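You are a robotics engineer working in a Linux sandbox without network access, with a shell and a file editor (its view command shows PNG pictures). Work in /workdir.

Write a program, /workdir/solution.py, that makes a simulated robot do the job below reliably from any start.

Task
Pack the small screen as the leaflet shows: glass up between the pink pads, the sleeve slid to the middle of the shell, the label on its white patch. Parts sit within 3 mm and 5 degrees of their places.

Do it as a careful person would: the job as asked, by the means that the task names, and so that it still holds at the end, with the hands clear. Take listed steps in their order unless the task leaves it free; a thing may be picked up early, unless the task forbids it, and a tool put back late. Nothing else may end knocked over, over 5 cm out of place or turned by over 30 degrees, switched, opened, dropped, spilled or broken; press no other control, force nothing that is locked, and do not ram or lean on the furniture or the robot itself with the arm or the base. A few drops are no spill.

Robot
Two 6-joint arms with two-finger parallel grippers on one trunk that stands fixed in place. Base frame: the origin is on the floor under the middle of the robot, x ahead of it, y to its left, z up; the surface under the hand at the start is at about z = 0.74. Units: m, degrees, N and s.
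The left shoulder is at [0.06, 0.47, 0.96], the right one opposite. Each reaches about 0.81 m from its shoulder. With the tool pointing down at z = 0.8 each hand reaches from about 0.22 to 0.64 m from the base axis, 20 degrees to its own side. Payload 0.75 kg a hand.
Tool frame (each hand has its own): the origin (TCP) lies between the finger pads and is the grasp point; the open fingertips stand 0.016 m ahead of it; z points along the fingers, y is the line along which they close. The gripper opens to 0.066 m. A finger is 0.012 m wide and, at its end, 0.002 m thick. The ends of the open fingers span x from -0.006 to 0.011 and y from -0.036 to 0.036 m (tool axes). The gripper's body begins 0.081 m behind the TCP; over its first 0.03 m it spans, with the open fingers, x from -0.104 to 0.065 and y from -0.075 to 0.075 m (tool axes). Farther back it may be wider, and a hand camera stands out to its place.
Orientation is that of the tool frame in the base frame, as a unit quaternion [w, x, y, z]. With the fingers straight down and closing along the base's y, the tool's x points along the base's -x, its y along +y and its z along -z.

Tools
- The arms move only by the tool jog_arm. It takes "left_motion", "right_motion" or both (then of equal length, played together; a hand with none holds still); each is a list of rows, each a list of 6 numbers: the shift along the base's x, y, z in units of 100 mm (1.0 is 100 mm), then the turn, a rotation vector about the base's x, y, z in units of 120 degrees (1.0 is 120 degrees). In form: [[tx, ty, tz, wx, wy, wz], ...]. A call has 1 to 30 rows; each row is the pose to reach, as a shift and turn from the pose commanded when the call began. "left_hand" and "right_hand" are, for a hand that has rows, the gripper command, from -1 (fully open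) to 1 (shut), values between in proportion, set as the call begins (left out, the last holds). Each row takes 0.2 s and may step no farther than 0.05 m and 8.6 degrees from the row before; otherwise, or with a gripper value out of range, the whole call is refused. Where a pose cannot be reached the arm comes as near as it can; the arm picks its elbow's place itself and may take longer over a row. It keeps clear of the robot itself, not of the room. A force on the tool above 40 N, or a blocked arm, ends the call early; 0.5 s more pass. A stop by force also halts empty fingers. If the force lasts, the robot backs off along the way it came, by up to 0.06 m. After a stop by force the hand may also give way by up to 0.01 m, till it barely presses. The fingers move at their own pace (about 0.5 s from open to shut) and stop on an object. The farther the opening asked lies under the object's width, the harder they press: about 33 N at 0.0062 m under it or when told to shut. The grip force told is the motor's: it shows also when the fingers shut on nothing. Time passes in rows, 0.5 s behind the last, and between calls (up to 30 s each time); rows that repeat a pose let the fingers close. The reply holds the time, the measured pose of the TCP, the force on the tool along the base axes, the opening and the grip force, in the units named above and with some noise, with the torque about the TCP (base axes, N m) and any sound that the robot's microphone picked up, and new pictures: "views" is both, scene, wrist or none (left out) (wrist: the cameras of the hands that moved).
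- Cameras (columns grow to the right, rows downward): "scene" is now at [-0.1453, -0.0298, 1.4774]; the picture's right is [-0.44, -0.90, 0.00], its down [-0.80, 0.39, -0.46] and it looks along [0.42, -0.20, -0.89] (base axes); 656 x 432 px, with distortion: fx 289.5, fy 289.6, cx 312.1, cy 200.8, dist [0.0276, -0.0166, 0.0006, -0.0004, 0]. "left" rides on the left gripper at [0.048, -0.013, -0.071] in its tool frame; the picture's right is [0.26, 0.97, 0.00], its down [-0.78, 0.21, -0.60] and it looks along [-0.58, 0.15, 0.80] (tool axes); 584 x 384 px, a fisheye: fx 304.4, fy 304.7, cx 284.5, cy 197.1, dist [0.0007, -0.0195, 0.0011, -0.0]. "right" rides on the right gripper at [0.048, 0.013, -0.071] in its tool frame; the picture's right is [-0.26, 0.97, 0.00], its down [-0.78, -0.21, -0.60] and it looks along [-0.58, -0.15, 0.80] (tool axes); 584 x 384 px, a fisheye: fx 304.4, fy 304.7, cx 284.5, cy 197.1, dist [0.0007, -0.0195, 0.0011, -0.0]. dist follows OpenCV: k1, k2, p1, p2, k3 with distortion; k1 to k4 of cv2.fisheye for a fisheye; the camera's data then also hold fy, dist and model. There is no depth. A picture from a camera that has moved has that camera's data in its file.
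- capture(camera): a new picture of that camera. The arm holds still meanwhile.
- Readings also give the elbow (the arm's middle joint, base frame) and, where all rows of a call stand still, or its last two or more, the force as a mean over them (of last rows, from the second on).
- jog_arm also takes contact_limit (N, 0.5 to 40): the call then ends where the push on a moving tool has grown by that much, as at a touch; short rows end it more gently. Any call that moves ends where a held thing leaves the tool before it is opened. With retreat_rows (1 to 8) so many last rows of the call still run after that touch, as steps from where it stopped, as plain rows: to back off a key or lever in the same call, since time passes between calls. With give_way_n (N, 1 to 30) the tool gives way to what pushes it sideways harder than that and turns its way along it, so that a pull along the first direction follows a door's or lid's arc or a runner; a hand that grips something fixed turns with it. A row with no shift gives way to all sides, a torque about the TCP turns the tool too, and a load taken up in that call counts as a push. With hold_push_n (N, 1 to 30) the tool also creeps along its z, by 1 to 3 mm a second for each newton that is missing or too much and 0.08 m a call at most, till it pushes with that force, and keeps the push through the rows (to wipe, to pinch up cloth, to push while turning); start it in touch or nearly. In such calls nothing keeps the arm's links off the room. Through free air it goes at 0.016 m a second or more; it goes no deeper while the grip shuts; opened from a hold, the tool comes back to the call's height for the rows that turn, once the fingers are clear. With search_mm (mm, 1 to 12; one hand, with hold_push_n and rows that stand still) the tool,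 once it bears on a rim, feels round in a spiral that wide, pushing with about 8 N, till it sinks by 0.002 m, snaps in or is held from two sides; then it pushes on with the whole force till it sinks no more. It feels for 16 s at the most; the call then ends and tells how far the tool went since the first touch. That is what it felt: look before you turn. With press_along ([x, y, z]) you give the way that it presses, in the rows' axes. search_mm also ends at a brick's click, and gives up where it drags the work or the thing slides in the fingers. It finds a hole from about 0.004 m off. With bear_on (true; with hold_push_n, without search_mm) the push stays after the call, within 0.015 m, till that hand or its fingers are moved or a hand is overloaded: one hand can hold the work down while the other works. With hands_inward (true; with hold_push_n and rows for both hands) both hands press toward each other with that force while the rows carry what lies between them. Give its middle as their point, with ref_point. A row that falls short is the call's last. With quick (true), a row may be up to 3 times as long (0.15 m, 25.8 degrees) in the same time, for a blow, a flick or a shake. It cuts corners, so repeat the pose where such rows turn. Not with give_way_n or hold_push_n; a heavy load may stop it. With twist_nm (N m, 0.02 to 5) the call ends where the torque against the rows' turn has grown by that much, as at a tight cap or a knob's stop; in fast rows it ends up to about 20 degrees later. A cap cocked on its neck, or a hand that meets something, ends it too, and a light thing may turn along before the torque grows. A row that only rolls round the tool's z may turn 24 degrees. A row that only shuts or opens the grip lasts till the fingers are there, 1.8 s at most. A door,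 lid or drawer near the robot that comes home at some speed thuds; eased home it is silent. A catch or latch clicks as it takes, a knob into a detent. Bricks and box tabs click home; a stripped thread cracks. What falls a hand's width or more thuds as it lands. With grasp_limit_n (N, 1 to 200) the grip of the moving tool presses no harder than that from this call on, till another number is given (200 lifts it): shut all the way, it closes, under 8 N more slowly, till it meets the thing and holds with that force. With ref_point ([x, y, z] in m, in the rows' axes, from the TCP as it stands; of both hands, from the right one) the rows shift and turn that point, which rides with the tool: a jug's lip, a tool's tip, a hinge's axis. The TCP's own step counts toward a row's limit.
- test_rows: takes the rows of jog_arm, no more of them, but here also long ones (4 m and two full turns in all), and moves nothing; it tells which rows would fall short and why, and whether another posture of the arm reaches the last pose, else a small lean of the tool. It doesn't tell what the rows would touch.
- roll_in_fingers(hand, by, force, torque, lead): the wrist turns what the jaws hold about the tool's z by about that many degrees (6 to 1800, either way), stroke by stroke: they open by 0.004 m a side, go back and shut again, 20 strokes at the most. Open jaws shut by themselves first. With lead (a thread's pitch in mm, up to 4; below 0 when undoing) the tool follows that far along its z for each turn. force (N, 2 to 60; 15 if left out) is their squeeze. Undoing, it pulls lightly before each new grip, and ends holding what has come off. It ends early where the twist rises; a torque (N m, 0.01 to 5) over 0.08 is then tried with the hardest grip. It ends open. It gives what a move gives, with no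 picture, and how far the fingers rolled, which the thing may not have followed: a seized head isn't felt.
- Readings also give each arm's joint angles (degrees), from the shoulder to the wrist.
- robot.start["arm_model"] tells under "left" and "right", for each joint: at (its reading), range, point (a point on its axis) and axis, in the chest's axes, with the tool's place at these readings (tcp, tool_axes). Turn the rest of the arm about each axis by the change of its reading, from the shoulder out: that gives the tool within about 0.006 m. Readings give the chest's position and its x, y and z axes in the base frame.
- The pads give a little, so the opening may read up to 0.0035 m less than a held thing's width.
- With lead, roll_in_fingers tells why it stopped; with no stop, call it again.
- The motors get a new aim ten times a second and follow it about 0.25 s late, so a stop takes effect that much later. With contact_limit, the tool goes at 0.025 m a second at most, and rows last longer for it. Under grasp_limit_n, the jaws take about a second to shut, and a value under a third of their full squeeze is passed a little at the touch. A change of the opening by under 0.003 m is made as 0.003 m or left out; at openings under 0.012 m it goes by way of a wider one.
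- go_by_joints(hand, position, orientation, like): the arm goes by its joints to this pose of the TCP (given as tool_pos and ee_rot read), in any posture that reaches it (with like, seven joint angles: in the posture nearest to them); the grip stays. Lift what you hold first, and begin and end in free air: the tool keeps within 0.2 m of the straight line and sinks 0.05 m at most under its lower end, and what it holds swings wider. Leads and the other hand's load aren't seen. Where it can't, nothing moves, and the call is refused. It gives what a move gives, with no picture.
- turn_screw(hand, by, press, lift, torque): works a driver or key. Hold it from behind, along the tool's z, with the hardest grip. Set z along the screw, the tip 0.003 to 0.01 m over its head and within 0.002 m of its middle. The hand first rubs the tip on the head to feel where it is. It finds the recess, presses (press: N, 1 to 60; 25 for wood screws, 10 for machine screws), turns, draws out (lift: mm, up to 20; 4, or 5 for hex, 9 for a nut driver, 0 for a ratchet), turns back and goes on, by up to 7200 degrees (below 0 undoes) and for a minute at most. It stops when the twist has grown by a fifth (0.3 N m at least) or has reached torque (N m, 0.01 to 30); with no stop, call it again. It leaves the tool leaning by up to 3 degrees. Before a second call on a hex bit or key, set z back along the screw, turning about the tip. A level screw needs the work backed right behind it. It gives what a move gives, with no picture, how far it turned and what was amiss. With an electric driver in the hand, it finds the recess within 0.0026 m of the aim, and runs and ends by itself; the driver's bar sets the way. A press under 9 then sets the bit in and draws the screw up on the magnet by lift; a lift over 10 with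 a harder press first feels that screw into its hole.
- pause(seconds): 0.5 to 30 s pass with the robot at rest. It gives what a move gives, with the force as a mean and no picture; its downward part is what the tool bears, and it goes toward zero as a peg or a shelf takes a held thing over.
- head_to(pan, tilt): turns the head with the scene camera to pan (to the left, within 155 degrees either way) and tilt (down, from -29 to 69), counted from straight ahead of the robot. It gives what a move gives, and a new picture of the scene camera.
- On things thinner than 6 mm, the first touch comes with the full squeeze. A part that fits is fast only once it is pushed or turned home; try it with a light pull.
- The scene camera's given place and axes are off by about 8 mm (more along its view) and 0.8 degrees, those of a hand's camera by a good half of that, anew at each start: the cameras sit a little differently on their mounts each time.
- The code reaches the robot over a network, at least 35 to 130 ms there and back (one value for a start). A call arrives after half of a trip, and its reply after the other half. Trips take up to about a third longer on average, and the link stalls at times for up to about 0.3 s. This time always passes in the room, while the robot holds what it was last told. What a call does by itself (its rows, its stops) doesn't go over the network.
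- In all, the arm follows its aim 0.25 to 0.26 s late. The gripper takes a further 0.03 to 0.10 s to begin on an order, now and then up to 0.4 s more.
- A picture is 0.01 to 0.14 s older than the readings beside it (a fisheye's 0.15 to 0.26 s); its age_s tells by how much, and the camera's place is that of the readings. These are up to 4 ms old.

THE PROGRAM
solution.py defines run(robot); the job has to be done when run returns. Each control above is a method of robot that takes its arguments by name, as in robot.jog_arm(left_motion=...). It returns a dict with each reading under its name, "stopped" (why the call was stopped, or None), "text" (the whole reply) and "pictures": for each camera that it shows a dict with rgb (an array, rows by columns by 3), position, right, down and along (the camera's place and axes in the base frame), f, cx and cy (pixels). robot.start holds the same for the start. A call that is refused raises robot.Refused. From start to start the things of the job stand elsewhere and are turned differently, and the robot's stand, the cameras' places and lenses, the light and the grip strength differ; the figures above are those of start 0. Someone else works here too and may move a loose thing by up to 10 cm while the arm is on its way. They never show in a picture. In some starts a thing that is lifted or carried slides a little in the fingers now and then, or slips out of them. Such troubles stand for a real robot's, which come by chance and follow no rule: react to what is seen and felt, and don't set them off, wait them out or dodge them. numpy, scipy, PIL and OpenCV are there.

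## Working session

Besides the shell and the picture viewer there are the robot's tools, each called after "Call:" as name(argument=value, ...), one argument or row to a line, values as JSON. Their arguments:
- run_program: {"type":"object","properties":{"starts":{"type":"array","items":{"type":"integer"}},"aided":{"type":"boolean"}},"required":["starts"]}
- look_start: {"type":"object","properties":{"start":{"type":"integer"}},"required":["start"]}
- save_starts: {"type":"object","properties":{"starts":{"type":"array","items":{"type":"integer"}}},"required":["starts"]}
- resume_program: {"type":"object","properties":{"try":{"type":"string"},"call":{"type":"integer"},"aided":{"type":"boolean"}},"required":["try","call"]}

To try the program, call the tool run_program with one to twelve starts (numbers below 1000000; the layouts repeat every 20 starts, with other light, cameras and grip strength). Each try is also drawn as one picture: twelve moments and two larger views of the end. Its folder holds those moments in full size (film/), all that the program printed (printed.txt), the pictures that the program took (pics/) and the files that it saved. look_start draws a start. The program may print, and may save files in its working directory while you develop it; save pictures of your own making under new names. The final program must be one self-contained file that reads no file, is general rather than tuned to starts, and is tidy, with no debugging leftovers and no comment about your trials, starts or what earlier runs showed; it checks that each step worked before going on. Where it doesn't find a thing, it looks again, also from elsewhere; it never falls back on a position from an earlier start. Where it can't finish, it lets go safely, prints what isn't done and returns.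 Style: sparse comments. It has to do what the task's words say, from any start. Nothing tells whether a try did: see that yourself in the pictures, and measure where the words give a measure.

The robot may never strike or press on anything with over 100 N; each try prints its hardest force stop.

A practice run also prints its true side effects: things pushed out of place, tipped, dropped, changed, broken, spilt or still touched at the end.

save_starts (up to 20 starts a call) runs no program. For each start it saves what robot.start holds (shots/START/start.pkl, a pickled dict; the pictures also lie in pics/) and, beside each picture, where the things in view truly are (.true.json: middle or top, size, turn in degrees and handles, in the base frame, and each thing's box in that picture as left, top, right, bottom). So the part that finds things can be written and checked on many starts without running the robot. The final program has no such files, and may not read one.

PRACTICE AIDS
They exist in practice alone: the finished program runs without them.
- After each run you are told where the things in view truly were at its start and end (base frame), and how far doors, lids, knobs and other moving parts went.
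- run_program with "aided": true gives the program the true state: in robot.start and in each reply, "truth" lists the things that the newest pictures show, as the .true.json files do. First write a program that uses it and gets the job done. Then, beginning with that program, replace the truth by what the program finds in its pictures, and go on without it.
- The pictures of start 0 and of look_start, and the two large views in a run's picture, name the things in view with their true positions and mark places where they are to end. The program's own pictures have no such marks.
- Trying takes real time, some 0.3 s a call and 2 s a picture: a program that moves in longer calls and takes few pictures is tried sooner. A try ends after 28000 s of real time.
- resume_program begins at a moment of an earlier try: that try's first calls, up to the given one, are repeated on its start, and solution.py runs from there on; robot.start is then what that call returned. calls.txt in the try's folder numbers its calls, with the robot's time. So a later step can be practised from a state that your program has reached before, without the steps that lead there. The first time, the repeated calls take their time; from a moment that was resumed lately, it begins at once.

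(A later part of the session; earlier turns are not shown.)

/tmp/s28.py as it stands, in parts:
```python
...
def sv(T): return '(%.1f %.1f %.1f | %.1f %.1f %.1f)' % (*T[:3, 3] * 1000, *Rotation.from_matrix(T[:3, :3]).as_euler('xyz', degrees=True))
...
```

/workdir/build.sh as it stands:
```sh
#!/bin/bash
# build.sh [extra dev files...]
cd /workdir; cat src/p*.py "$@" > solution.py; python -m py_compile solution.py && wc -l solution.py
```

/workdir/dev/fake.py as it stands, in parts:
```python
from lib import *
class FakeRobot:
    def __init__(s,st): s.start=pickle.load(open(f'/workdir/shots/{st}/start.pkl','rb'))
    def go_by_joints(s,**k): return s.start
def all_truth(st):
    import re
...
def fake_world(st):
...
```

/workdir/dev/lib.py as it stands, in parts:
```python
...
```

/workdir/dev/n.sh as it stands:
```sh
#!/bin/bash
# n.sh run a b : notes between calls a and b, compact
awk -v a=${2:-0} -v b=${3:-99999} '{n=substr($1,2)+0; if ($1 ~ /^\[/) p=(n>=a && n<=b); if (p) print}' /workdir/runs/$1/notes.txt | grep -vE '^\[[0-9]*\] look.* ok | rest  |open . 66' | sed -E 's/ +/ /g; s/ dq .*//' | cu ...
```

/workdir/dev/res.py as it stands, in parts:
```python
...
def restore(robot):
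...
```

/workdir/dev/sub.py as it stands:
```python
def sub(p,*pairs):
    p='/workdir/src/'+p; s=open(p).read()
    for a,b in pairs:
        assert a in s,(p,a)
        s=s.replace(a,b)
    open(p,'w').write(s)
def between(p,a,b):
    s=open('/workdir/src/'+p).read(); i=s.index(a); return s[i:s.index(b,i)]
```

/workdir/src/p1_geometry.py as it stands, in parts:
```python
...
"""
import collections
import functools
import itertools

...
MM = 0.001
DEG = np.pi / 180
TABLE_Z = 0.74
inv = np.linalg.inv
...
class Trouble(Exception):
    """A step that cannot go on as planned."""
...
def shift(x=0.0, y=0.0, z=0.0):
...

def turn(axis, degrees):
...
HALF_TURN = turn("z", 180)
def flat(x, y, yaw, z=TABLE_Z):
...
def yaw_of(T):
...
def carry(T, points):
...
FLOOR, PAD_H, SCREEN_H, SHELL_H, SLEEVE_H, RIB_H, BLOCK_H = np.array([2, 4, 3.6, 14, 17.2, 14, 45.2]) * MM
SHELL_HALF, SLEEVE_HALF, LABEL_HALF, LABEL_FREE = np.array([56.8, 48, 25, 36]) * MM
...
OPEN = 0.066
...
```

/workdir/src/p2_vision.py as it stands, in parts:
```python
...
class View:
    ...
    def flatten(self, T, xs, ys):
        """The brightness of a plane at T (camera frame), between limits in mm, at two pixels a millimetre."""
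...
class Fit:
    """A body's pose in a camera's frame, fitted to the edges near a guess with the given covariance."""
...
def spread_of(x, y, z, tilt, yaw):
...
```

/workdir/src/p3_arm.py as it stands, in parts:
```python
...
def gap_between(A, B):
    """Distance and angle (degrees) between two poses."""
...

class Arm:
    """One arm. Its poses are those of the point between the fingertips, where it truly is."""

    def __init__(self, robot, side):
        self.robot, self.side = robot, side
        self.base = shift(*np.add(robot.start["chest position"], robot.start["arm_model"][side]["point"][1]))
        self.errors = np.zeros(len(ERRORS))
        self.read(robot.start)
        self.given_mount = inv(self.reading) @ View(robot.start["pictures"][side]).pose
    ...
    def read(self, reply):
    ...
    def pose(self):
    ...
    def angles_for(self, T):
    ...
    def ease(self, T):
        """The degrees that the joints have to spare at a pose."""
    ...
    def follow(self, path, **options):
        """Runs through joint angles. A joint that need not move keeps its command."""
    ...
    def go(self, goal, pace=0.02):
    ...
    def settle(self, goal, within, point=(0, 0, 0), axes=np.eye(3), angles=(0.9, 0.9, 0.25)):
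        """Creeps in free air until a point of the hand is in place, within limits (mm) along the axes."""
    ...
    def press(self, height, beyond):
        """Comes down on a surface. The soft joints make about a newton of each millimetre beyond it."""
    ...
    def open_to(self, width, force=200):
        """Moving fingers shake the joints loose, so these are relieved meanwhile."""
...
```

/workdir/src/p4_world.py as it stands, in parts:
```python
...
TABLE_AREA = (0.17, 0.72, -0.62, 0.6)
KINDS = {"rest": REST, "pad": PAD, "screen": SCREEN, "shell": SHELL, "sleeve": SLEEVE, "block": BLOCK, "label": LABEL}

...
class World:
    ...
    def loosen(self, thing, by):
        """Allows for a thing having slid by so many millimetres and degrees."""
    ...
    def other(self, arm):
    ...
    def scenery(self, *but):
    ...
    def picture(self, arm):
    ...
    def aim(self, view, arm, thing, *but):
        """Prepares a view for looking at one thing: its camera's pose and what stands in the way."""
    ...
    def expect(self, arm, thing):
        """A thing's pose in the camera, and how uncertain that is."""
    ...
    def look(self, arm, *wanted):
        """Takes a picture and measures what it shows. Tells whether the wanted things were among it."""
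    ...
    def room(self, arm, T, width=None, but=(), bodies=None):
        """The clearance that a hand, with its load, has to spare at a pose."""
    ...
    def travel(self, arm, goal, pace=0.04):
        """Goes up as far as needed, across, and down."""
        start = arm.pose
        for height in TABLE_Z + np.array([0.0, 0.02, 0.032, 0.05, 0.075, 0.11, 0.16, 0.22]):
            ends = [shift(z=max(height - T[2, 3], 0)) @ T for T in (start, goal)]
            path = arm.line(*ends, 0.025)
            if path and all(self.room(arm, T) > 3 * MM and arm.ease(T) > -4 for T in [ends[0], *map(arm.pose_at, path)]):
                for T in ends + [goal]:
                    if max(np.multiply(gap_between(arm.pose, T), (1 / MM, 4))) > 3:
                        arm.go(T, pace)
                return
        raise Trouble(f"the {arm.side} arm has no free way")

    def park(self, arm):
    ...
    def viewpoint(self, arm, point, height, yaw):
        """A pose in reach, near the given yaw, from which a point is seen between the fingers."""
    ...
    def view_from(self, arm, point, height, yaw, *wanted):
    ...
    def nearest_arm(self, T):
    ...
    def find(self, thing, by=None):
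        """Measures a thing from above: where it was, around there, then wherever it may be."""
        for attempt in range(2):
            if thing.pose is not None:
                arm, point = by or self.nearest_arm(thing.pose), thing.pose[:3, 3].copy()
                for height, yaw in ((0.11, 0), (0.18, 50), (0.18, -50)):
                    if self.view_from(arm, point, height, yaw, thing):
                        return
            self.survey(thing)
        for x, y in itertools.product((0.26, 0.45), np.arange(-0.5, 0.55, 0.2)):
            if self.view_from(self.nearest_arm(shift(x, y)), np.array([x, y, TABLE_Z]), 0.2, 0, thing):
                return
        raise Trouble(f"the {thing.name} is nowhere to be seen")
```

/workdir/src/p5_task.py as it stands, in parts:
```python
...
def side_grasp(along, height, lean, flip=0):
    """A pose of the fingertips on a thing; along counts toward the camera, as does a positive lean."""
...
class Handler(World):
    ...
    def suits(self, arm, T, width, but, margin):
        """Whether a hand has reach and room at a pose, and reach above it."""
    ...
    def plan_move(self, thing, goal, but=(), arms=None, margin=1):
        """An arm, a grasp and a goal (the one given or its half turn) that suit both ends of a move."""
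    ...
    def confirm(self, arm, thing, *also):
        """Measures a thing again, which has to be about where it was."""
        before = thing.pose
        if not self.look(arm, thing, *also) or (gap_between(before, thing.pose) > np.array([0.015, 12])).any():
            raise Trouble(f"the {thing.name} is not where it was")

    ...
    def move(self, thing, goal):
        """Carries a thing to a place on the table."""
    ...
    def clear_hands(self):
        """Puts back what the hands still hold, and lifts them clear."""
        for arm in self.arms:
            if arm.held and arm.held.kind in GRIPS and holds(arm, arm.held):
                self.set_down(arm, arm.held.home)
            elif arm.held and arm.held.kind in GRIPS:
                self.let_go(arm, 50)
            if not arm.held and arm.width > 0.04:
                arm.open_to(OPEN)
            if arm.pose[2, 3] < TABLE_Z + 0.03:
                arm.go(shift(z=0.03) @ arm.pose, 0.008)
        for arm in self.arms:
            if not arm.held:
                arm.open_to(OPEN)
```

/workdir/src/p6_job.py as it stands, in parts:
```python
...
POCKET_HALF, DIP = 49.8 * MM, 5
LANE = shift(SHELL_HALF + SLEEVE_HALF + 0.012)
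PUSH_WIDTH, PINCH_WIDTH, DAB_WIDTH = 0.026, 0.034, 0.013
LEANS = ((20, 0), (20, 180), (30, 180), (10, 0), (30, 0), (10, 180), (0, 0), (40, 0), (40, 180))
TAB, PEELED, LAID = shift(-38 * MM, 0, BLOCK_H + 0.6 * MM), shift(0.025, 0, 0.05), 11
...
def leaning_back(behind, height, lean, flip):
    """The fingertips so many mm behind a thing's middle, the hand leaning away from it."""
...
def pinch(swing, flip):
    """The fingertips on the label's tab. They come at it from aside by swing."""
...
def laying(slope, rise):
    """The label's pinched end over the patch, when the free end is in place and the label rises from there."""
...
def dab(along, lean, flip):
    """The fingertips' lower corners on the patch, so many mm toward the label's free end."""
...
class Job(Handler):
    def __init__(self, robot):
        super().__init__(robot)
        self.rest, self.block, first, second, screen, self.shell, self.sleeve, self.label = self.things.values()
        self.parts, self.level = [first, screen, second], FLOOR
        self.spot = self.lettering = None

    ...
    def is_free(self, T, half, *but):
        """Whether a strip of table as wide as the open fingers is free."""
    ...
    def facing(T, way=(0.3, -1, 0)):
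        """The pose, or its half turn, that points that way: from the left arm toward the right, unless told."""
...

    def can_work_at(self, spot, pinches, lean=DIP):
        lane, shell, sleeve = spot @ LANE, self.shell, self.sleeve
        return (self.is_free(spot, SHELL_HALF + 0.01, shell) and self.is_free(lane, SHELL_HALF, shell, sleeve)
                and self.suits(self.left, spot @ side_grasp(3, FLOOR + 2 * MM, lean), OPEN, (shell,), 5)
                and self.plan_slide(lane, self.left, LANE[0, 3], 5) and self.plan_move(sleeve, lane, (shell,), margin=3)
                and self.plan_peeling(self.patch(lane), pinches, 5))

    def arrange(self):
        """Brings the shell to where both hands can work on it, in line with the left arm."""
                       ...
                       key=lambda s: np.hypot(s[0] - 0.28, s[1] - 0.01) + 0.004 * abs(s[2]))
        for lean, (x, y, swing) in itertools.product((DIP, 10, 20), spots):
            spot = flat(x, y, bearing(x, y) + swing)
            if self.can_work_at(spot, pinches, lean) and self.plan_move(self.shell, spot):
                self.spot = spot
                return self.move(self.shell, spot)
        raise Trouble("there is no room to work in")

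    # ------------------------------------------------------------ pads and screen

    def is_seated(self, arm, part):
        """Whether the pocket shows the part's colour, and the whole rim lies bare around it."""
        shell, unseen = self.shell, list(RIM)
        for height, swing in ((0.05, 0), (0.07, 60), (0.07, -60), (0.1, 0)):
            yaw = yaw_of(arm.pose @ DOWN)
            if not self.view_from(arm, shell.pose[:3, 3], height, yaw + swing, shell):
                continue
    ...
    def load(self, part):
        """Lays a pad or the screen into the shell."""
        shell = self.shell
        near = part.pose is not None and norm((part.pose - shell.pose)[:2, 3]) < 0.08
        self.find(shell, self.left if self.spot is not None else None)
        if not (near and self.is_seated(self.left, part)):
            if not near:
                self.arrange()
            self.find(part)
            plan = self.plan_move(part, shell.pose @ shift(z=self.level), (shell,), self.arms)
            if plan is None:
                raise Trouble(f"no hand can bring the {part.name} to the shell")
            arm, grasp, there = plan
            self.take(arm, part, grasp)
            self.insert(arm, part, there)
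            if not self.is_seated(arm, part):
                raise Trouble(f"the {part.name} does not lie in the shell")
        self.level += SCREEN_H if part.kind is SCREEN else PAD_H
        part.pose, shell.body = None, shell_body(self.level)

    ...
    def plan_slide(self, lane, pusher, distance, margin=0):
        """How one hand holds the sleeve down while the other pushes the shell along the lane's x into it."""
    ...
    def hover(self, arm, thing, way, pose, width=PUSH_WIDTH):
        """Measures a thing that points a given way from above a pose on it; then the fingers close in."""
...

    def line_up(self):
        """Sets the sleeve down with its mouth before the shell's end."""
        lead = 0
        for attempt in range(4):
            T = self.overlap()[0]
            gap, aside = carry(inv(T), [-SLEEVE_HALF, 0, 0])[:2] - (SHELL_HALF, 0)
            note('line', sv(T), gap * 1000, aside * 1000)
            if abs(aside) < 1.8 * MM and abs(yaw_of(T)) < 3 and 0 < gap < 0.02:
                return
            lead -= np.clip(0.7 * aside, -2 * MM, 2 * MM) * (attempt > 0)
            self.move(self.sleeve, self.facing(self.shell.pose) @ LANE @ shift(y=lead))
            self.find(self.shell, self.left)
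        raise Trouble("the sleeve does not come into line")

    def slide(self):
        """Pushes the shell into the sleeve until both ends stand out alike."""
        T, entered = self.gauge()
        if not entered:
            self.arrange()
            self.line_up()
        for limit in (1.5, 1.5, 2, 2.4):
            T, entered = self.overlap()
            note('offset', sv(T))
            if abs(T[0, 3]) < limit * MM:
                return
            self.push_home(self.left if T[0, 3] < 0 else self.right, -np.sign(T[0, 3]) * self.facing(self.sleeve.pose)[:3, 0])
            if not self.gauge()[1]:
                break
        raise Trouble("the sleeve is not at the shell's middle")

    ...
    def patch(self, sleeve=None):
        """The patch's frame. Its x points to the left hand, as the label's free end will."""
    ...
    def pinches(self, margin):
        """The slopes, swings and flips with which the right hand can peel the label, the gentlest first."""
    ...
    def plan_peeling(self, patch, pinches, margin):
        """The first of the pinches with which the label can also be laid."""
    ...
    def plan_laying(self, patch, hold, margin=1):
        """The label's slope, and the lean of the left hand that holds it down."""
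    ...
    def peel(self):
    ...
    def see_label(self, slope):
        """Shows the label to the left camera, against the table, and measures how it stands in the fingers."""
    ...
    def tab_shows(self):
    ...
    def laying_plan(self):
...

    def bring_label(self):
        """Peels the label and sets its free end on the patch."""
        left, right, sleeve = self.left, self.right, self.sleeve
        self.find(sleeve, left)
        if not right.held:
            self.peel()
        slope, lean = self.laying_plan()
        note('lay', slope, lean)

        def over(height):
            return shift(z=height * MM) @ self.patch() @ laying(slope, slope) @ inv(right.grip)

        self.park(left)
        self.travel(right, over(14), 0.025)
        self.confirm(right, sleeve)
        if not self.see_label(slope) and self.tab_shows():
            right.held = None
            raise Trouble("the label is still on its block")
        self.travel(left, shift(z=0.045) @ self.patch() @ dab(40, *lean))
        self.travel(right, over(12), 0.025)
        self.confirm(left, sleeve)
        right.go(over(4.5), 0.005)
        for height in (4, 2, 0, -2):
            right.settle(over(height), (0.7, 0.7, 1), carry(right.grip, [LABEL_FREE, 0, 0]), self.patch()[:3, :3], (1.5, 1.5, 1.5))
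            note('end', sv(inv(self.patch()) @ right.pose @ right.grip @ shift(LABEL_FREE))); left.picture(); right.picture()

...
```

```bash
cd /workdir/dev; cat > r7.py <<'EOF'
from fake import *
import fake,collections
fake.World=Job
def note(*a): pass
st=int(sys.argv[1]); w=fake_world(st); P=w.pinches(4)
for t in w.things.values():
    if t.pose is not None: print(t.name,t.pose[:2,3].round(3),round(yaw_of(t.pose)))
def bearing(x, y): return np.arctan2(y - w.left.base[1, 3], x - w.left.base[0, 3]) / DEG
C=collections.Counter()
for x,y,sw in itertools.product(np.arange(0.22, 0.52, 0.02), np.arange(-0.25, 0.2, 0.02), (0, -10, 10, -20,20,30)):
    spot=flat(x,y,bearing(x,y)+sw); lane=spot@LANE; shell,sleeve=w.shell,w.sleeve
    if not(w.is_free(spot, SHELL_HALF + 0.01, shell) and w.is_free(lane, SHELL_HALF, shell, sleeve)): continue
    r=[max([-1]+[-l for l in (20,10,5) if w.suits(w.left, spot @ side_grasp(3, FLOOR + 2 * MM, l), OPEN, (shell,), 5)][-1:],key=abs), bool(w.plan_slide(lane, w.left, LANE[0, 3], 5)),bool(w.plan_move(sleeve, lane, (shell,), margin=3)),bool(w.plan_move(shell,spot)),w.plan_peeling(w.patch(lane), P, 5),w.plan_peeling(w.patch(lane), P, 0)]
    if r[0]!=-1 and all(r[1:4]): print('%.2f %.2f %d'%(x,y,sw),round(yaw_of(spot)),r)
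EOF
python r7.py 11 | head -60; python - <<'EOF'
import cv2
im=cv2.imread('/workdir/shots/11/pics/000_scene.png'); cv2.imwrite('/workdir/v/a.png',cv2.resize(im,None,fx=1.3,fy=1.3))
EOF
```

```text
rest [0.35 0.11] -14
block [ 0.36 -0.47] -11
first pad [0.32 0.02] -14
second pad [0.37 0.2 ] -14
screen [0.35 0.11] -14
shell [ 0.34 -0.21] -145
sleeve [ 0.48 -0.36] 124
0.26 -0.11 -20 -91 [-20, True, True, True, None, (60, -20, 90)]
```

```bash
cd /workdir; cat > /tmp/e.py <<'EOF'
exec(open('/workdir/dev/sub.py').read())
F='p6_job.py'
sub(F,
(between(F,'    def can_work_at','    # ------------------------------------------------------------ pads'),'''    def bearing(self, x, y):
        return np.arctan2(y - self.left.base[1, 3], x - self.left.base[0, 3]) / DEG

    def can_load_at(self, spot, lean):
        return (abs(yaw_of(spot) - self.bearing(*spot[:2, 3])) < 25
                and self.suits(self.left, spot @ side_grasp(3, FLOOR + 2 * MM, lean), OPEN, (self.shell,), 5))

    def can_finish_at(self, spot, pinches, margin):
        lane, shell, sleeve = spot @ LANE, self.shell, self.sleeve
        return (self.is_free(lane, SHELL_HALF, shell, sleeve) and self.plan_slide(lane, self.left, LANE[0, 3], margin)
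                and self.plan_move(sleeve, lane, (shell,), margin=margin - 2)
                and self.plan_peeling(self.patch(lane), pinches, margin))

    def bring_shell(self, suitable):
        """Leaves the shell where it is or moves it to the handiest suitable spot. Tells whether there is one."""
        shell, here = self.shell, self.facing(self.shell.pose)
        if self.is_free(here, SHELL_HALF + 0.01, shell) and suitable(here):
            self.spot = here
            return True
        spots = itertools.product(np.arange(0.24, 0.47, 0.02), np.arange(-0.23, 0.16, 0.02), range(-30, 41, 10))
        for x, y, swing in sorted(spots, key=lambda s: np.hypot(s[0] - 0.28, s[1] - 0.01) + 0.004 * abs(s[2])):
            spot = flat(x, y, self.bearing(x, y) + swing)
            if self.is_free(spot, SHELL_HALF + 0.01, shell) and suitable(spot) and self.plan_move(shell, spot):
                self.spot = spot
                self.move(shell, spot)
                return True
        return False

    def arrange_for_loading(self):
        """The shell has to be in line with the left arm, at best where the rest of the job can be done, too."""
        if self.spot is not None and is_near(self.spot, self.facing(self.shell.pose), 0.012, 6):
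            return
        pinches = self.pinches(4)
        for finish, lean in itertools.product((True, False), (DIP, 10, 20)):
            if self.bring_shell(lambda T: self.can_load_at(T, lean) and (not finish or self.can_finish_at(T, pinches, 5))):
                return
        raise Trouble("there is no room to load the shell")

    def arrange_for_finishing(self):
        pinches = self.pinches(3) or self.pinches(0)
        if not (self.can_finish_at(self.facing(self.shell.pose), pinches, 2)
                or any(self.bring_shell(lambda T: self.can_finish_at(T, pinches, margin)) for margin in (5, 2))):
            raise Trouble("there is no room to slide the sleeve and label it")

'''),
('''            if not near:
                self.arrange()''','''            if not near:
                self.arrange_for_loading()'''),
('''            self.arrange()
            self.line_up()''','''            self.arrange_for_finishing()
            self.line_up()'''),
)
sub('p3_arm.py',('''class Arm:''','''def is_near(A, B, distance, angle):
    return bool(np.less(gap_between(A, B), (distance, angle)).all())


class Arm:'''))
sub('p5_task.py',("or (gap_between(before, thing.pose) > np.array([0.015, 12])).any():","or not is_near(before, thing.pose, 0.015, 12):"))
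sub('p4_world.py',("if max(np.multiply(gap_between(arm.pose, T), (1 / MM, 4))) > 3:","if not is_near(arm.pose, T, 3 * MM, 0.75):"))
EOF
python /tmp/e.py; cat > dev/r5.py <<'EOF'
from fake import *
import fake
fake.World=Job
def note(*a): pass
for st in map(int,sys.argv[1:]) if sys.argv[1:] else range(20):
    w=fake_world(st); w.find=lambda *a:None
    M=[]
    def mv(t,g): t.pose=g; M.append('(%.2f %.2f %d/%d)'%(*g[:2,3],yaw_of(g),yaw_of(g)-w.bearing(*g[:2,3])))
    w.move=mv
    t=time.time()
    try:
        w.arrange_for_loading(); l=[l for l in (5,10,20) if w.can_load_at(w.spot,l)][0]
        for p in w.parts: p.pose=None
        w.arrange_for_finishing()
    except Trouble as e: print(st,e,M,'%.1fs'%(time.time()-t)); continue
    g=w.spot; lane=g@LANE
    way=w.plan_peeling(w.patch(lane),w.pinches(3),3)
    print(st,*M,l,way,w.plan_laying(w.patch(lane),pinch(*way[1:])),'%.1fs'%(time.time()-t))
EOF
cd dev; python r5.py
```

```text
0 (0.30 0.01 -62/0) 5 (60, -20, 90) (40, (30, 0)) 0.3s
1 (0.26 -0.03 -88/-20) 5 (50, -35, 90) (45, (30, 180)) 0.7s
2 (0.30 0.01 -62/0) 5 (35, -20, 90) (40, (30, 0)) 0.4s
3 (0.30 0.01 -62/0) 5 (35, 20, 90) (40, (30, 0)) 0.2s
4 (0.30 0.03 -61/0) 5 (60, 0, -90) (40, (30, 0)) 0.3s
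5 (0.30 0.01 -62/0) 5 (35, 20, -90) (40, (30, 0)) 0.4s
6 (0.28 -0.07 -77/-10) 5 (60, -35, 90) (45, (30, 180)) 0.3s
7 (0.28 0.03 -73/-9) 5 (35, -20, 90) (40, (20, 180)) 0.4s
8 (0.28 0.01 -74/-10) 5 (45, 0, -90) (40, (20, 180)) 0.4s
9 (0.30 0.01 -72/-10) 5 (50, 0, 90) (50, (30, 180)) 0.7s
10 (0.30 -0.03 -64/0) 5 (35, 0, 90) (40, (30, 0)) 0.2s
11 there is no room to slide the sleeve and label it ['(0.26 -0.11 -80/-10)'] 8.0s
12 (0.30 -0.03 -64/0) 5 (35, 0, 90) (40, (30, 0)) 0.2s
13 (0.30 -0.03 -64/0) 5 (35, 20, -90) (40, (30, 0)) 0.3s
14 (0.40 0.01 -73/-20) 5 (45, 0, 90) (55, (40, 0)) 0.5s
15 (0.30 -0.07 -66/0) 5 (40, 20, 90) (40, (40, 0)) 0.3s
16 (0.26 0.01 -86/-20) 5 (50, 0, 90) (40, (20, 180)) 0.4s
17 (0.30 0.01 -62/0) 5 (50, 20, 90) (40, (30, 0)) 0.3s
18 (0.30 0.01 -62/0) 5 (45, -20, -90) (40, (30, 0)) 0.4s
19 (0.26 0.01 -86/-20) 5 (40, -20, 90) (40, (20, 180)) 0.4s
```

```bash
cd /workdir/dev; cat > r7.py <<'EOF'
from fake import *
import fake,collections
fake.World=Job
def note(*a): pass
st=int(sys.argv[1]); w=fake_world(st); P=w.pinches(3)
for p in w.parts: p.pose=None
w.shell.pose=flat(0.26,-0.11,-80)
C=collections.Counter(); n=0
for x,y,yaw in itertools.product(np.arange(0.22, 0.56, 0.02), np.arange(-0.25, 0.0, 0.02), range(-120,-19,10)):
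    spot=flat(x,y,yaw); lane=spot@LANE; shell,sleeve=w.shell,w.sleeve
    if not(w.is_free(spot, SHELL_HALF + 0.01, shell) and w.is_free(lane, SHELL_HALF, shell, sleeve)): continue
    r=[bool(w.plan_slide(lane, w.left, LANE[0, 3], 2)),bool(w.plan_move(sleeve, lane, (shell,), margin=0)),bool(w.plan_move(shell,spot)),w.plan_peeling(w.patch(lane), P, 2)]
    C[tuple(map(bool,r))]+=1
    if sum(map(bool,r))>2 and r[3] and n<30: n+=1; print('%.2f %.2f %d'%(x,y,yaw),r)
print(C)
EOF
python r7.py 11
```

```text
0.24 -0.11 -60 [False, True, True, (50, 20, 90)]
0.26 -0.09 -40 [False, True, True, (35, 35, -90)]
0.26 -0.09 -30 [False, True, True, (35, 35, -90)]
0.26 -0.09 -20 [False, True, True, (35, 35, -90)]
Counter({(False, True, True, False): 483, (False, False, False, False): 16, (False, False, True, False): 15, (True, True, True, False): 5, (False, True, True, True): 4, (True, False, True, False): 1})
```

```bash
cd /workdir/dev; cat > r8.py <<'EOF'
from fake import *
import fake,collections
fake.World=Job
def note(*a): pass
st=11; w=fake_world(st); P=w.pinches(3)
for p in w.parts: p.pose=None
w.shell.pose=flat(0.26,-0.11,-80); both=(w.shell,w.sleeve)
for x,y,yaw in [(0.24,-0.11,-60),(0.26,-0.09,-40),(0.26,-0.09,-30),(0.26,-0.09,-20),(0.26,-0.11,-70)]:
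    lane=flat(x,y,yaw)@LANE; print(x,y,yaw)
    for lean in LEANS:
        hold=HALF_TURN @ leaning_back(34, SLEEVE_H, *lean); push=leaning_back(SHELL_HALF / MM + 5.5, 3.5 * MM, *lean)
        print('  ',lean,'hold ease %.0f room %.0f'%(w.right.ease(lane@hold),1000*w.room(w.right,lane@hold,PUSH_WIDTH,both,w.scenery(*both))),'push',*['ease %.0f room %.0f'%(w.left.ease(lane@shift(-d)@push),1000*w.room(w.left,lane@shift(-d)@push,PUSH_WIDTH,both,w.scenery(*both))) for d in (0,0.127)]) if lean[0] in (20,40) else 0
# mirrored
n=0
for x,y,yaw in itertools.product(np.arange(0.22, 0.56, 0.02), np.arange(-0.2, 0.1, 0.02), range(-100,-19,10)):
    lane=flat(x,y,yaw); spot=lane@LANE
    if not(w.is_free(spot, SHELL_HALF + 0.01, w.shell) and w.is_free(lane, SHELL_HALF, *both)): continue
    r=[bool(w.plan_slide(lane@HALF_TURN, w.right, LANE[0, 3], 5)),bool(w.plan_move(w.sleeve, lane, (w.shell,), margin=3)),bool(w.plan_move(w.shell,spot))]
    if all(r):
        way=w.plan_peeling(w.patch(lane), P, 5)
        if way and n<20: n+=1; print('mirror pack %.2f %.2f %d'%(x,y,yaw),way)
EOF
python r8.py
```

```text
0.24 -0.11 -60
   (20, 0) hold ease 26 room 18 push ease -1 room -2 ease 18 room -38
   (20, 180) hold ease 26 room 18 push ease 2 room -6 ease 16 room -37
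   (40, 0) hold ease 26 room 17 push ease 7 room -19 ease 1 room -46
   (40, 180) hold ease 36 room 17 push ease 6 room -22 ease 1 room -47
0.26 -0.09 -40
   (20, 0) hold ease 31 room 18 push ease 3 room 4 ease 24 room -48
   (20, 180) hold ease 31 room 18 push ease 5 room -6 ease 23 room -37
   (40, 0) hold ease 24 room 17 push ease 12 room 4 ease 16 room -47
   (40, 180) hold ease 23 room -15 push ease 12 room -29 ease 16 room -48
0.26 -0.09 -30
   (20, 0) hold ease 26 room 18 push ease 3 room 4 ease 22 room -48
   (20, 180) hold ease 26 room -5 push ease 4 room -11 ease 22 room -37
   (40, 0) hold ease 17 room 6 push ease 10 room 4 ease 23 room -47
   (40, 180) hold ease 16 room -44 push ease 11 room -38 ease 22 room -48
0.26 -0.09 -20
   (20, 0) hold ease 21 room 18 push ease 2 room 4 ease 18 room -48
   (20, 180) hold ease 20 room -22 push ease 3 room -14 ease 19 room -40
   (40, 0) hold ease 10 room -8 push ease 8 room 4 ease 18 room -47
   (40, 180) hold ease 8 room -64 push ease 8 room -41 ease 18 room -48
0.26 -0.11 -70
   (20, 0) hold ease 22 room 18 push ease -4 room 4 ease 17 room -20
   (20, 180) hold ease 21 room 18 push ease -9 room 4 ease -8 room -22
   (40, 0) hold ease 24 room 17 push ease 5 room 1 ease -39 room -36
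   (40, 180) hold ease 35 room 3 push ease -6 room -1 ease -41 room -39
mirror pack 0.26 -0.20 -90 (60, -20, 90)
mirror pack 0.26 -0.18 -90 (60, -20, 90)
mirror pack 0.26 -0.16 -90 (60, -20, 90)
mirror pack 0.26 -0.14 -90 (60, -20, 90)
mirror pack 0.26 -0.12 -90 (60, -20, 90)
mirror pack 0.26 -0.10 -90 (60, -20, 90)
mirror pack 0.28 -0.20 -90 (60, -20, 90)
mirror pack 0.28 -0.20 -80 (60, -20, 90)
mirror pack 0.28 -0.18 -90 (60, -20, 90)
mirror pack 0.28 -0.18 -80 (60, -20, 90)
mirror pack 0.28 -0.16 -90 (60, -20, 90)
mirror pack 0.28 -0.16 -80 (60, -20, 90)
mirror pack 0.28 -0.16 -70 (50, 20, 90)
mirror pack 0.28 -0.14 -90 (60, -20, 90)
mirror pack 0.28 -0.14 -80 (60, -20, 90)
mirror pack 0.28 -0.14 -70 (50, 20, 90)
mirror pack 0.28 -0.14 -60 (50, 20, 90)
mirror pack 0.28 -0.12 -90 (60, -20, 90)
mirror pack 0.28 -0.12 -80 (60, -20, 90)
mirror pack 0.28 -0.12 -70 (50, 20, 90)
```

```bash
cd /workdir; cat > /tmp/e.py <<'EOF'
exec(open('/workdir/dev/sub.py').read())
F='p6_job.py'
sub(F,
("LANE = shift(SHELL_HALF + SLEEVE_HALF + 0.012)","LANE = SHELL_HALF + SLEEVE_HALF + 0.012"),
(between(F,'    def can_finish_at','    def bring_shell'),'''    def can_finish_at(self, spot, pinches, margin=5, side=1):
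        """Whether the sleeve can be slid on and labelled. It lies to the shell's right for side 1, to its left for -1."""
        pusher, lane = (self.left, spot @ shift(LANE)) if side > 0 else (self.right, spot @ HALF_TURN @ shift(LANE))
        return (self.is_free(lane, SHELL_HALF, self.shell, self.sleeve) and self.plan_slide(lane, pusher, LANE, margin)
                and self.plan_move(self.sleeve, lane, (self.shell,), margin=margin - 2)
                and self.plan_peeling(self.patch(lane), pinches, margin))

'''),
("self.can_finish_at(T, pinches, 5))):","self.can_finish_at(T, pinches))):"),
(between(F,'    def arrange_for_finishing','    # ------------------------------------------------------------ pads'),'''    def arrange_for_finishing(self):
        """Tells on which side of the shell the sleeve is to lie."""
        pinches = self.pinches(3) or self.pinches(0)
        for side in (1, -1):
            if self.can_finish_at(self.facing(self.shell.pose), pinches, 2, side):
                return side
        for margin, side in itertools.product((5, 2), (1, -1)):
            if self.bring_shell(lambda T: self.can_finish_at(T, pinches, margin, side)):
                return side
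        raise Trouble("there is no room to slide the sleeve and label it")

'''),
("    def line_up(self):","    def line_up(self, side):"),
("carry(inv(T), [-SLEEVE_HALF, 0, 0])[:2] - (SHELL_HALF, 0)","carry(inv(T), [-side * SLEEVE_HALF, 0, 0])[:2] * (side, 1) - (SHELL_HALF, 0)"),
("@ LANE @ shift(y=lead))","@ shift(side * LANE, lead))"),
('''            self.arrange_for_finishing()
            self.line_up()''','''            self.line_up(self.arrange_for_finishing())'''),
("np.arange(-0.23, 0.16, 0.02)","np.arange(-0.27, 0.16, 0.02)"),
)
sub('p4_world.py',
('''                arm, point = by or self.nearest_arm(thing.pose), thing.pose[:3, 3].copy()
''','''                point = thing.pose[:3, 3].copy()
                arm = by if by and self.viewpoint(by, point, 0.11, 0) is not None else self.nearest_arm(thing.pose)
'''))
EOF
python /tmp/e.py; cd dev; sed -i 's/        w.arrange_for_finishing()/        side=w.arrange_for_finishing()/; s/lane=g@LANE/lane=g@shift(side*LANE)/; s/print(st,\*M,l,/print(st,*M,side,l,/' r5.py; python r5.py 6 11 14
```

```text
6 (0.28 -0.07 -77/-10) 1 5 (60, -35, 90) (45, (30, 180)) 0.4s
11 (0.26 -0.11 -80/-10) (0.32 -0.23 -69/0) -1 10 (50, 20, 90) (40, (30, 0)) 6.2s
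14 (0.40 0.01 -73/-19) 1 5 (45, 0, 90) (55, (40, 0)) 0.5s
```

```bash
cd /workdir; cat > /tmp/e.py <<'EOF'
exec(open('/workdir/dev/sub.py').read())
F='p6_job.py'
sub('p4_world.py',
(between('p4_world.py','                point = thing.pose[:3, 3].copy()\n','                    if self.view_from(arm, point, height'),
'''                nearest, point = self.nearest_arm(thing.pose), thing.pose[:3, 3].copy()
                for arm, (height, yaw) in itertools.product(dict.fromkeys((by or nearest, nearest)), VIEWS):
'''),
('''KINDS = {''','''VIEWS = ((0.11, 0), (0.18, 50), (0.18, -50))
KINDS = {'''))
sub('p5_task.py',('''            if arm.pose[2, 3] < TABLE_Z + 0.03:''','''            if not arm.held and arm.pose[2, 3] < TABLE_Z + 0.03:'''))
s=open('/workdir/src/'+F).read()
i=s.index('    def bring_label')
s=s[:i]+'''    def sight(self, arm):
        """The patch in a hand's frame, from the hand's last picture alone."""
        self.aim(self.last_view, arm, self.sleeve)
        guess = self.expect(arm, self.sleeve)[0]
        fit = Fit(self.last_view, self.sleeve.body, guess, spread_of(2, 2, 2, 0.3, 0.5))
        note('sight', arm.side, 'q %.2f n %d' % (fit.quality, fit.count), sv(inv(guess) @ fit.T))
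        return inv(arm.pose) @ self.patch(arm.pose @ arm.camera @ (fit.T if fit.quality > 0.8 else guess))

    def read_label(self, arm, guess):
        """The label's pose in a hand's frame, by its lettering in the last picture and in the guess's plane."""
        if self.lettering is None:
            return None
        tries = [guess @ shift(0.02) @ turn("z", yaw) for yaw in range(-12, 13)]
        scores = np.array([cv2.matchTemplate(self.last_view.flatten(inv(arm.camera) @ T, (-24, 25), (-22, 22)),
                                             self.lettering, cv2.TM_CCOEFF_NORMED) for T in tries])
        best, x, y = np.unravel_index(scores.argmax(), scores.shape)
        note('read %.2f' % scores.max(), sv(inv(guess) @ tries[best] @ shift((x / 2 - 30) * MM, (y / 2 - 10) * MM)))
        return tries[best] @ shift((x / 2 - 30) * MM, (y / 2 - 10) * MM) if scores.max() > 0.55 else None

    def bring_label(self):
        """Peels the label and sets its free end on the patch."""
        left, right, sleeve = self.left, self.right, self.sleeve
        if right.held:
            right.go(shift(z=0.02) @ right.pose, 0.004)
        self.find(sleeve, left)
        if not right.held:
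            self.peel()
        slope, lean = self.laying_plan()
        note('lay', slope, lean)

        def over(patch, height):
            return shift(z=height * MM) @ patch @ laying(slope, slope) @ inv(right.grip)

        self.park(left)
        self.travel(right, over(self.patch(), 14), 0.025)
        self.look(right)
        if not self.see_label(slope) and self.tab_shows():
            right.held = None
            raise Trouble("the label is still on its block")
        self.travel(left, shift(z=0.045) @ self.patch() @ dab(40, *lean))
        self.travel(right, over(self.patch(), 10), 0.025)
        # The right camera sees the label edge on and the left one face on, each together with the patch.
        self.look(right)
        from_right = self.sight(right)
        self.confirm(left, sleeve)
        across = self.sight(left) @ inv(from_right)
        seen = self.read_label(left, across @ right.grip)
        if seen is None:
            raise Trouble("the label does not show over its patch")
        right.grip, self.bed = inv(across) @ seen, right.pose @ from_right
        right.go(over(self.bed, 5.5), 0.005)
        for height in (5, 2.5, 0, -2):
            right.settle(over(self.bed, height), (0.7, 0.7, 1), carry(right.grip, [LABEL_FREE, 0, 0]),
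                         self.bed[:3, :3], (1.5, 1.5, 1.5))
            note('end', sv(inv(self.bed) @ right.pose @ right.grip @ shift(LABEL_FREE))); self.last_view = left.picture(); right.picture(); self.read_label(left, self.sight(left) @ inv(self.bed) @ right.pose @ right.grip)

    def press_label(self, arm, along, lean):
        goal = self.patch() @ dab(along, *lean)
        arm.go(shift(z=0.005) @ goal, 0.008)
        arm.press(goal[2, 3], 0.003)
        note('dab', sv(inv(self.patch()) @ arm.pose @ inv(dab(0, *lean))), arm.reply[arm.side + '_ft_force'])

    def leave_label(self):
        """Lowers the label about its stuck end. The left hand holds it there while the right one comes unstuck."""
        left, right, bed = self.left, self.right, self.bed
        slope, lean = self.laying_plan()
        height = (right.pose @ right.grip - bed)[2, 3]
        rises = np.linspace(np.arcsin(np.clip(height / LABEL_FREE, 0, 1)) / DEG, LAID, 9)
        right.follow([right.angles_for(bed @ laying(slope, rise) @ inv(right.grip)) for rise in [*rises[1:], LAID]])
        note('laid', sv(inv(bed @ laying(slope, LAID)) @ right.pose @ right.grip))
        left.open_to(DAB_WIDTH)
        self.press_label(left, 17, lean); left.picture()
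        right.open_to(DAB_WIDTH)
        right.go(shift(*-0.03 * bed[:3, 0]) @ shift(z=0.003) @ right.pose, 0.003); left.picture()
        right.held = None
        self.loosen(self.sleeve, 2)

    def smooth(self):
        """Presses the label on, from its free end to its tab."""
        self.find(self.sleeve, self.left)
        stations, both = (21, 11, 1, -10, -21), (self.shell, self.sleeve)
        for arm, lean in itertools.product(self.arms, ((0, 0), (0, 180), *LEANS)):
            if all(self.suits(arm, self.patch() @ dab(x, *lean), DAB_WIDTH, both, 1) for x in stations):
                break
        else:
            raise Trouble("no hand can press the label on")
        self.park(self.other(arm))
        self.hover(arm, self.sleeve, self.patch()[:3, 0], shift(z=SLEEVE_H) @ dab(stations[0], *lean), DAB_WIDTH)
        for along in stations:
            self.press_label(arm, along, lean)
            arm.go(shift(z=0.006) @ arm.pose, 0.008)
        self.loosen(self.sleeve, 3)

    def inspect(self):
        """Measures the label on its patch."""
        for arm, yaw in ((self.left, 180), (self.right, 0)):
            if self.view_from(arm, self.patch()[:3, 3], 0.04, yaw_of(self.patch()) + yaw, self.sleeve):
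                patch, middle = self.sight(arm), shift(LABEL_FREE - LABEL_HALF)
                seen = self.read_label(arm, patch @ inv(middle))
                if seen is not None: print('label', sv(inv(patch) @ seen @ middle))
                if seen is not None and is_near(patch, seen @ middle, 3 * MM, 5):
                    return
        raise Trouble("the label does not lie on the middle of its patch")

    # ------------------------------------------------------------ from beginning to end

    def attempt(self, step):
        """Does a step, and begins it anew when it goes wrong."""
        for tries_left in range(5, -1, -1):
            try:
                self.clear_hands()
                return step()
            except (Trouble, self.robot.Refused) as trouble:
                note('TROUBLE', trouble); print('TROUBLE', trouble)
                if not tries_left:
                    raise

    def withdraw(self):
        """Lets go of everything and takes the hands out of the way."""
        with contextlib.suppress(Trouble, self.robot.Refused):
            self.clear_hands()
        for arm in self.arms:
            with contextlib.suppress(Trouble, self.robot.Refused):
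                arm.open_to(OPEN)
                arm.held = None
                arm.go(shift(z=0.02) @ arm.pose, 0.008)
                self.park(arm)


def run(robot):
    job = Job(robot)
    steps = {"finding the things": job.get_ready,
             "laying the first pad in": lambda: job.load(job.parts[0]),
             "laying the screen in": lambda: job.load(job.parts[1]),
             "laying the second pad in": lambda: job.load(job.parts[2]),
             "sliding the sleeve on": job.slide,
             "bringing the label to its patch": job.bring_label,
             "laying the label down": job.leave_label,
             "pressing the label on": job.smooth,
             "checking the sleeve": lambda: job.slide((2.2, 2.2, 2.5)),
             "checking the label": job.inspect}
    for name, step in list(steps.items()):
        try:
            job.attempt(step)
        except (Trouble, robot.Refused) as trouble:
            print(f"Stopped: {trouble}. Not done: {', '.join(steps)}.")
            break
        del steps[name]
    job.withdraw()
'''
open('/workdir/src/'+F,'w').write(s)
sub(F,("self.spot = self.lettering = None","self.spot = self.lettering = self.bed = None"),
("    def slide(self):","    def slide(self, limits=(1.5, 1.5, 2, 2.4)):"),("for limit in (1.5, 1.5, 2, 2.4):","for limit in limits:"))
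sub('p1_geometry.py',("import collections\n","import collections\nimport contextlib\n"))
EOF
python /tmp/e.py; cat > dev/y2.py <<'EOF'
def labelling(w):
    for s in (w.bring_label,w.leave_label,w.smooth,lambda: w.slide((2.2,2.2,2.5)),w.inspect): w.attempt(s)
    w.withdraw()
def run(robot):
    w=restore(robot)
    if 'WAY' in globals(): w.plan_peeling=lambda *a: WAY
    labelling(w)
EOF
cd dev; (echo "WAY=(60,0,90)"; cat y2.py) > y3.py; python res.py 031_start10 567 y3.py
```

```text
1808 solution.py
```

Call:
resume_program(
  try="031_start10",
  call=567,
)

```text
start 10: the program ran to its end; ended at 1030 s after 31 calls; force stops 0; side effects: pack label is still touched; picture: runs/035_start10/film.png
truly, at the start (base frame, m): moulded screen shell middle [0.477, -0.067, 0.747], turned -166.0 degrees; foam pad middle [0.339, 0.114, 0.756], turned 3.0 degrees; small phone screen middle [0.334, 0.209, 0.756], turned 3.0 degrees; foam pad middle [0.329, 0.304, 0.756], turned 3.0 degrees; card sleeve middle [0.346, -0.222, 0.749], turned 70.0 degrees; sleeve label middle [0.412, -0.363, 0.785], turned -25.0 degrees; ribbed pad rest middle [0.334, 0.209, 0.747], turned -87.0 degrees; label block middle [0.436, -0.375, 0.762], turned -115.0 degrees; sleeve leaflet middle [0.715, 0.008, 0.873], turned -77.0 degrees
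truly, at the end (base frame, m): moulded screen shell middle [0.354, -0.129, 0.748], turned 116.0 degrees; foam pad middle [0.339, 0.114, 0.756], turned 3.0 degrees; small phone screen middle [0.334, 0.209, 0.756], turned 3.0 degrees; foam pad middle [0.329, 0.304, 0.756], turned 3.0 degrees; card sleeve middle [0.354, -0.13, 0.749], turned -64.0 degrees; sleeve label middle [0.425, -0.378, 0.845], turned -29.0 degrees; label block middle [0.436, -0.375, 0.762], turned -115.0 degrees; ribbed pad rest middle [0.334, 0.209, 0.747], turned -87.0 degrees
TROUBLE the right arm was stopped: out of reach
TROUBLE the right arm was stopped: out of reach
TROUBLE the right arm was stopped: out of reach
TROUBLE the right arm was stopped: out of reach
TROUBLE the right arm was stopped: out of reach
TROUBLE the right arm was stopped: out of reach
                                           ~~~~~~~~~^^^
  File "solution.py", line 1663, in attempt
    return step()
  File "solution.py", line 1575, in bring_label
    right.go(shift(z=0.02) @ right.pose, 0.004)
    ~~~~~~~~^^^^^^^^^^^^^^^^^^^^^^^^^^^^^^^^^^^
  File "solution.py", line 652, in go
    self.follow(path + path[-1:] * 2)
    ~~~~~~~~~~~^^^^^^^^^^^^^^^^^^^^^^
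  File "solution.py", line 631, in follow
    self.play(commands[i:i + 20], **options)
    ~~~~~~~~~^^^^^^^^^^^^^^^^^^^^^^^^^^^^^^^
  File "solution.py", line 618, in play
    raise Trouble(f"the {self.side} arm was stopped: {reply['stopped'] or 'out of reach'}")
<run_path>.Trouble: the right arm was stopped: out of reach
```

```bash
cd /workdir; cat > /tmp/e.py <<'EOF'
exec(open('/workdir/dev/sub.py').read())
sub('p6_job.py',('''        if right.held:
            right.go(shift(z=0.02) @ right.pose, 0.004)
''',''))
EOF
python /tmp/e.py; cd dev; python res.py 031_start10 567 y2.py
```

```text
1805 solution.py
```

Call:
resume_program(
  try="031_start10",
  call=567,
)

```text
start 10: the program ran to its end; ended at 1166 s after 110 calls; force stops 0; side effects: none; picture: runs/036_start10/film.png
truly, at the start (base frame, m): moulded screen shell middle [0.477, -0.067, 0.747], turned -166.0 degrees; foam pad middle [0.339, 0.114, 0.756], turned 3.0 degrees; small phone screen middle [0.334, 0.209, 0.756], turned 3.0 degrees; foam pad middle [0.329, 0.304, 0.756], turned 3.0 degrees; card sleeve middle [0.346, -0.222, 0.749], turned 70.0 degrees; sleeve label middle [0.412, -0.363, 0.785], turned -25.0 degrees; ribbed pad rest middle [0.334, 0.209, 0.747], turned -87.0 degrees; label block middle [0.436, -0.375, 0.762], turned -115.0 degrees; sleeve leaflet middle [0.715, 0.008, 0.873], turned -77.0 degrees
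truly, at the end (base frame, m): moulded screen shell middle [0.355, -0.128, 0.748], turned 115.0 degrees; foam pad middle [0.339, 0.114, 0.756], turned 3.0 degrees; small phone screen middle [0.334, 0.209, 0.756], turned 3.0 degrees; foam pad middle [0.329, 0.304, 0.756], turned 3.0 degrees; card sleeve middle [0.356, -0.129, 0.749], turned -65.0 degrees; sleeve label middle [0.357, -0.129, 0.757], turned 115.0 degrees; label block middle [0.436, -0.375, 0.762], turned -115.0 degrees; ribbed pad rest middle [0.334, 0.209, 0.747], turned -87.0 degrees
label (-1.5 -1.2 -0.0 | 0.0 0.0 1.0)
```

```bash
cd /workdir; dev/n.sh 036_start10 | grep -vE 'settle|open|dab| q 1.00 n .* chi'; cat runs/036_start10/printed.txt | head; ls runs/036_start10
```

```text
[571] l shell q 0.98 n 46 d 215 chi 1.9 inn (-0.0 -0.6 0.5 | 1.1 1.0 0.9) (352.1 -128.1 740.8 | 0.0 -0.0 -64.2)
[575] r block q 0.85 n 239 d 207 chi 2.7 inn (-0.2 0.3 1.0 | 0.5 -0.1 0.0) (433.9 -372.9 740.0 | 0.0 -0.0 -25.0)
[575] pinch (35, 0, 90)
[580] r block q 0.75 n 170 d 187 chi 3.3 inn (-0.5 -1.4 0.1 | -0.5 -0.0 -0.3) (433.7 -372.9 740.0 | -0.0 -0.0 -25.1)
[582] r block q 0.81 n 165 d 163 chi 0.8 inn (-0.2 -0.1 0.2 | -0.2 0.0 -0.1) (433.7 -372.9 740.0 | -0.0 -0.0 -25.2)
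[591] lay 40 (30, 0)
[601] l shell q 0.89 n 44 d 212 chi 4.4 inn (-0.6 -0.5 -0.0 | 0.5 -0.8 -0.0) (352.0 -127.7 741.0 | 0.0 -0.0 -64.4)
[602] label q 1.00 n 178 (0.6 -2.3 -0.0 | 0.0 0.1 -0.5)
[605] sight right q 1.00 n 79 (-0.0 0.0 -0.1 | 0.0 -0.0 0.0)
[606] sight left q 1.00 n 119 (0.2 0.1 -0.2 | 0.3 0.2 0.1)
[606] read 0.93 (0.0 0.5 -0.0 | -0.0 0.0 -0.0)
[611] end (25.3 -0.6 5.1 | -0.8 40.5 0.3)
[613] sight left q 1.00 n 118 (0.3 0.5 -0.0 | 0.3 0.2 0.1)
[613] read 0.94 (0.0 0.5 -0.0 | 0.0 0.0 -0.0)
[614] end (25.3 -0.2 2.7 | -0.7 40.7 0.5)
[616] sight left q 1.00 n 121 (0.3 0.6 -0.0 | 0.3 0.2 0.1)
[616] read 0.94 (0.5 0.5 -0.0 | -0.0 0.0 -0.0)
[618] end (25.0 -0.5 -0.5 | -0.4 40.8 0.9)
[620] sight left q 1.00 n 122 (0.3 0.5 -0.0 | 0.3 0.2 0.1)
[620] read 0.94 (0.0 -0.0 -0.0 | 0.0 0.0 -0.0)
[624] end (24.8 -0.2 -2.7 | 0.3 40.6 0.5)
[626] sight left q 1.00 n 123 (0.3 0.4 0.2 | 0.3 0.2 0.1)
[626] read 0.92 (-0.5 -0.0 -0.0 | -0.0 0.0 -0.0)
[627] laid (-0.3 -1.1 -0.4 | -0.5 0.1 0.3)
[641] l shell q 0.93 n 46 d 214 chi 15.1 inn (2.7 1.0 0.1 | 0.8 0.4 -0.8) (352.2 -128.0 740.9 | 0.0 -0.1 -64.5)
[643] l sleeve q 0.99 n 150 d 157 chi 14.7 inn (2.5 1.5 -0.0 | 0.3 0.3 0.2) (353.1 -128.8 739.9 | 0.0 0.0 -64.9)
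[665] r shell q 0.96 n 45 d 206 chi 6.1 inn (-1.2 0.5 1.0 | 0.1 0.4 -0.7) (352.2 -128.2 741.1 | 0.0 -0.1 -64.7)
[665] r sleeve q 0.91 n 151 d 208 chi 1.7 inn (0.3 -0.2 -0.8 | 0.3 -0.7 -0.1) (352.6 -129.0 739.9 | 0.0 -0.0 -64.8)
[667] r sleeve q 0.92 n 165 d 189 chi 5.4 inn (0.4 -0.2 -1.3 | -0.3 -0.5 -0.2) (352.5 -129.0 739.9 | 0.0 -0.0 -64.8)
[667] r shell q 0.93 n 45 d 187 chi 0.7 inn (-0.2 0.3 0.5 | -0.2 0.6 -0.8) (351.9 -128.2 741.1 | 0.0 -0.1 -65.1)
[667] offset (-1.0 -0.0 1.2 | 0.0 -0.1 -0.3)
[672] l sleeve q 0.99 n 153 d 154 chi 14.6 inn (-2.4 0.5 -0.3 | 0.3 0.3 -0.1) (352.1 -128.0 739.9 | 0.0 0.0 -64.8)
[672] sight left q 0.99 n 155 (-0.3 0.0 0.2 | 0.1 0.1 -0.0)
[672] read 0.95 (-1.5 -1.4 -0.0 | 0.0 0.0 1.0)
label (-1.5 -1.2 -0.0 | 0.0 0.0 1.0)
calls.txt
film
film.png
fits.pkl
log.pkl
notes.txt
pics
printed.txt
snaps.pkl
solution.py
```

```bash
cd /workdir; cat > /tmp/e.py <<'EOF'
exec(open('/workdir/dev/sub.py').read())
sub('p6_job.py',('''        note('laid', sv''','''        right.settle(bed @ laying(slope, LAID) @ inv(right.grip), (1.2, 0.6, 1.5), axes=bed[:3, :3], angles=(2, 2, 2))
        note('laid', sv'''))
EOF
python /tmp/e.py; ./build.sh dev/hook.py
```

```text
1785 solution.py
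```

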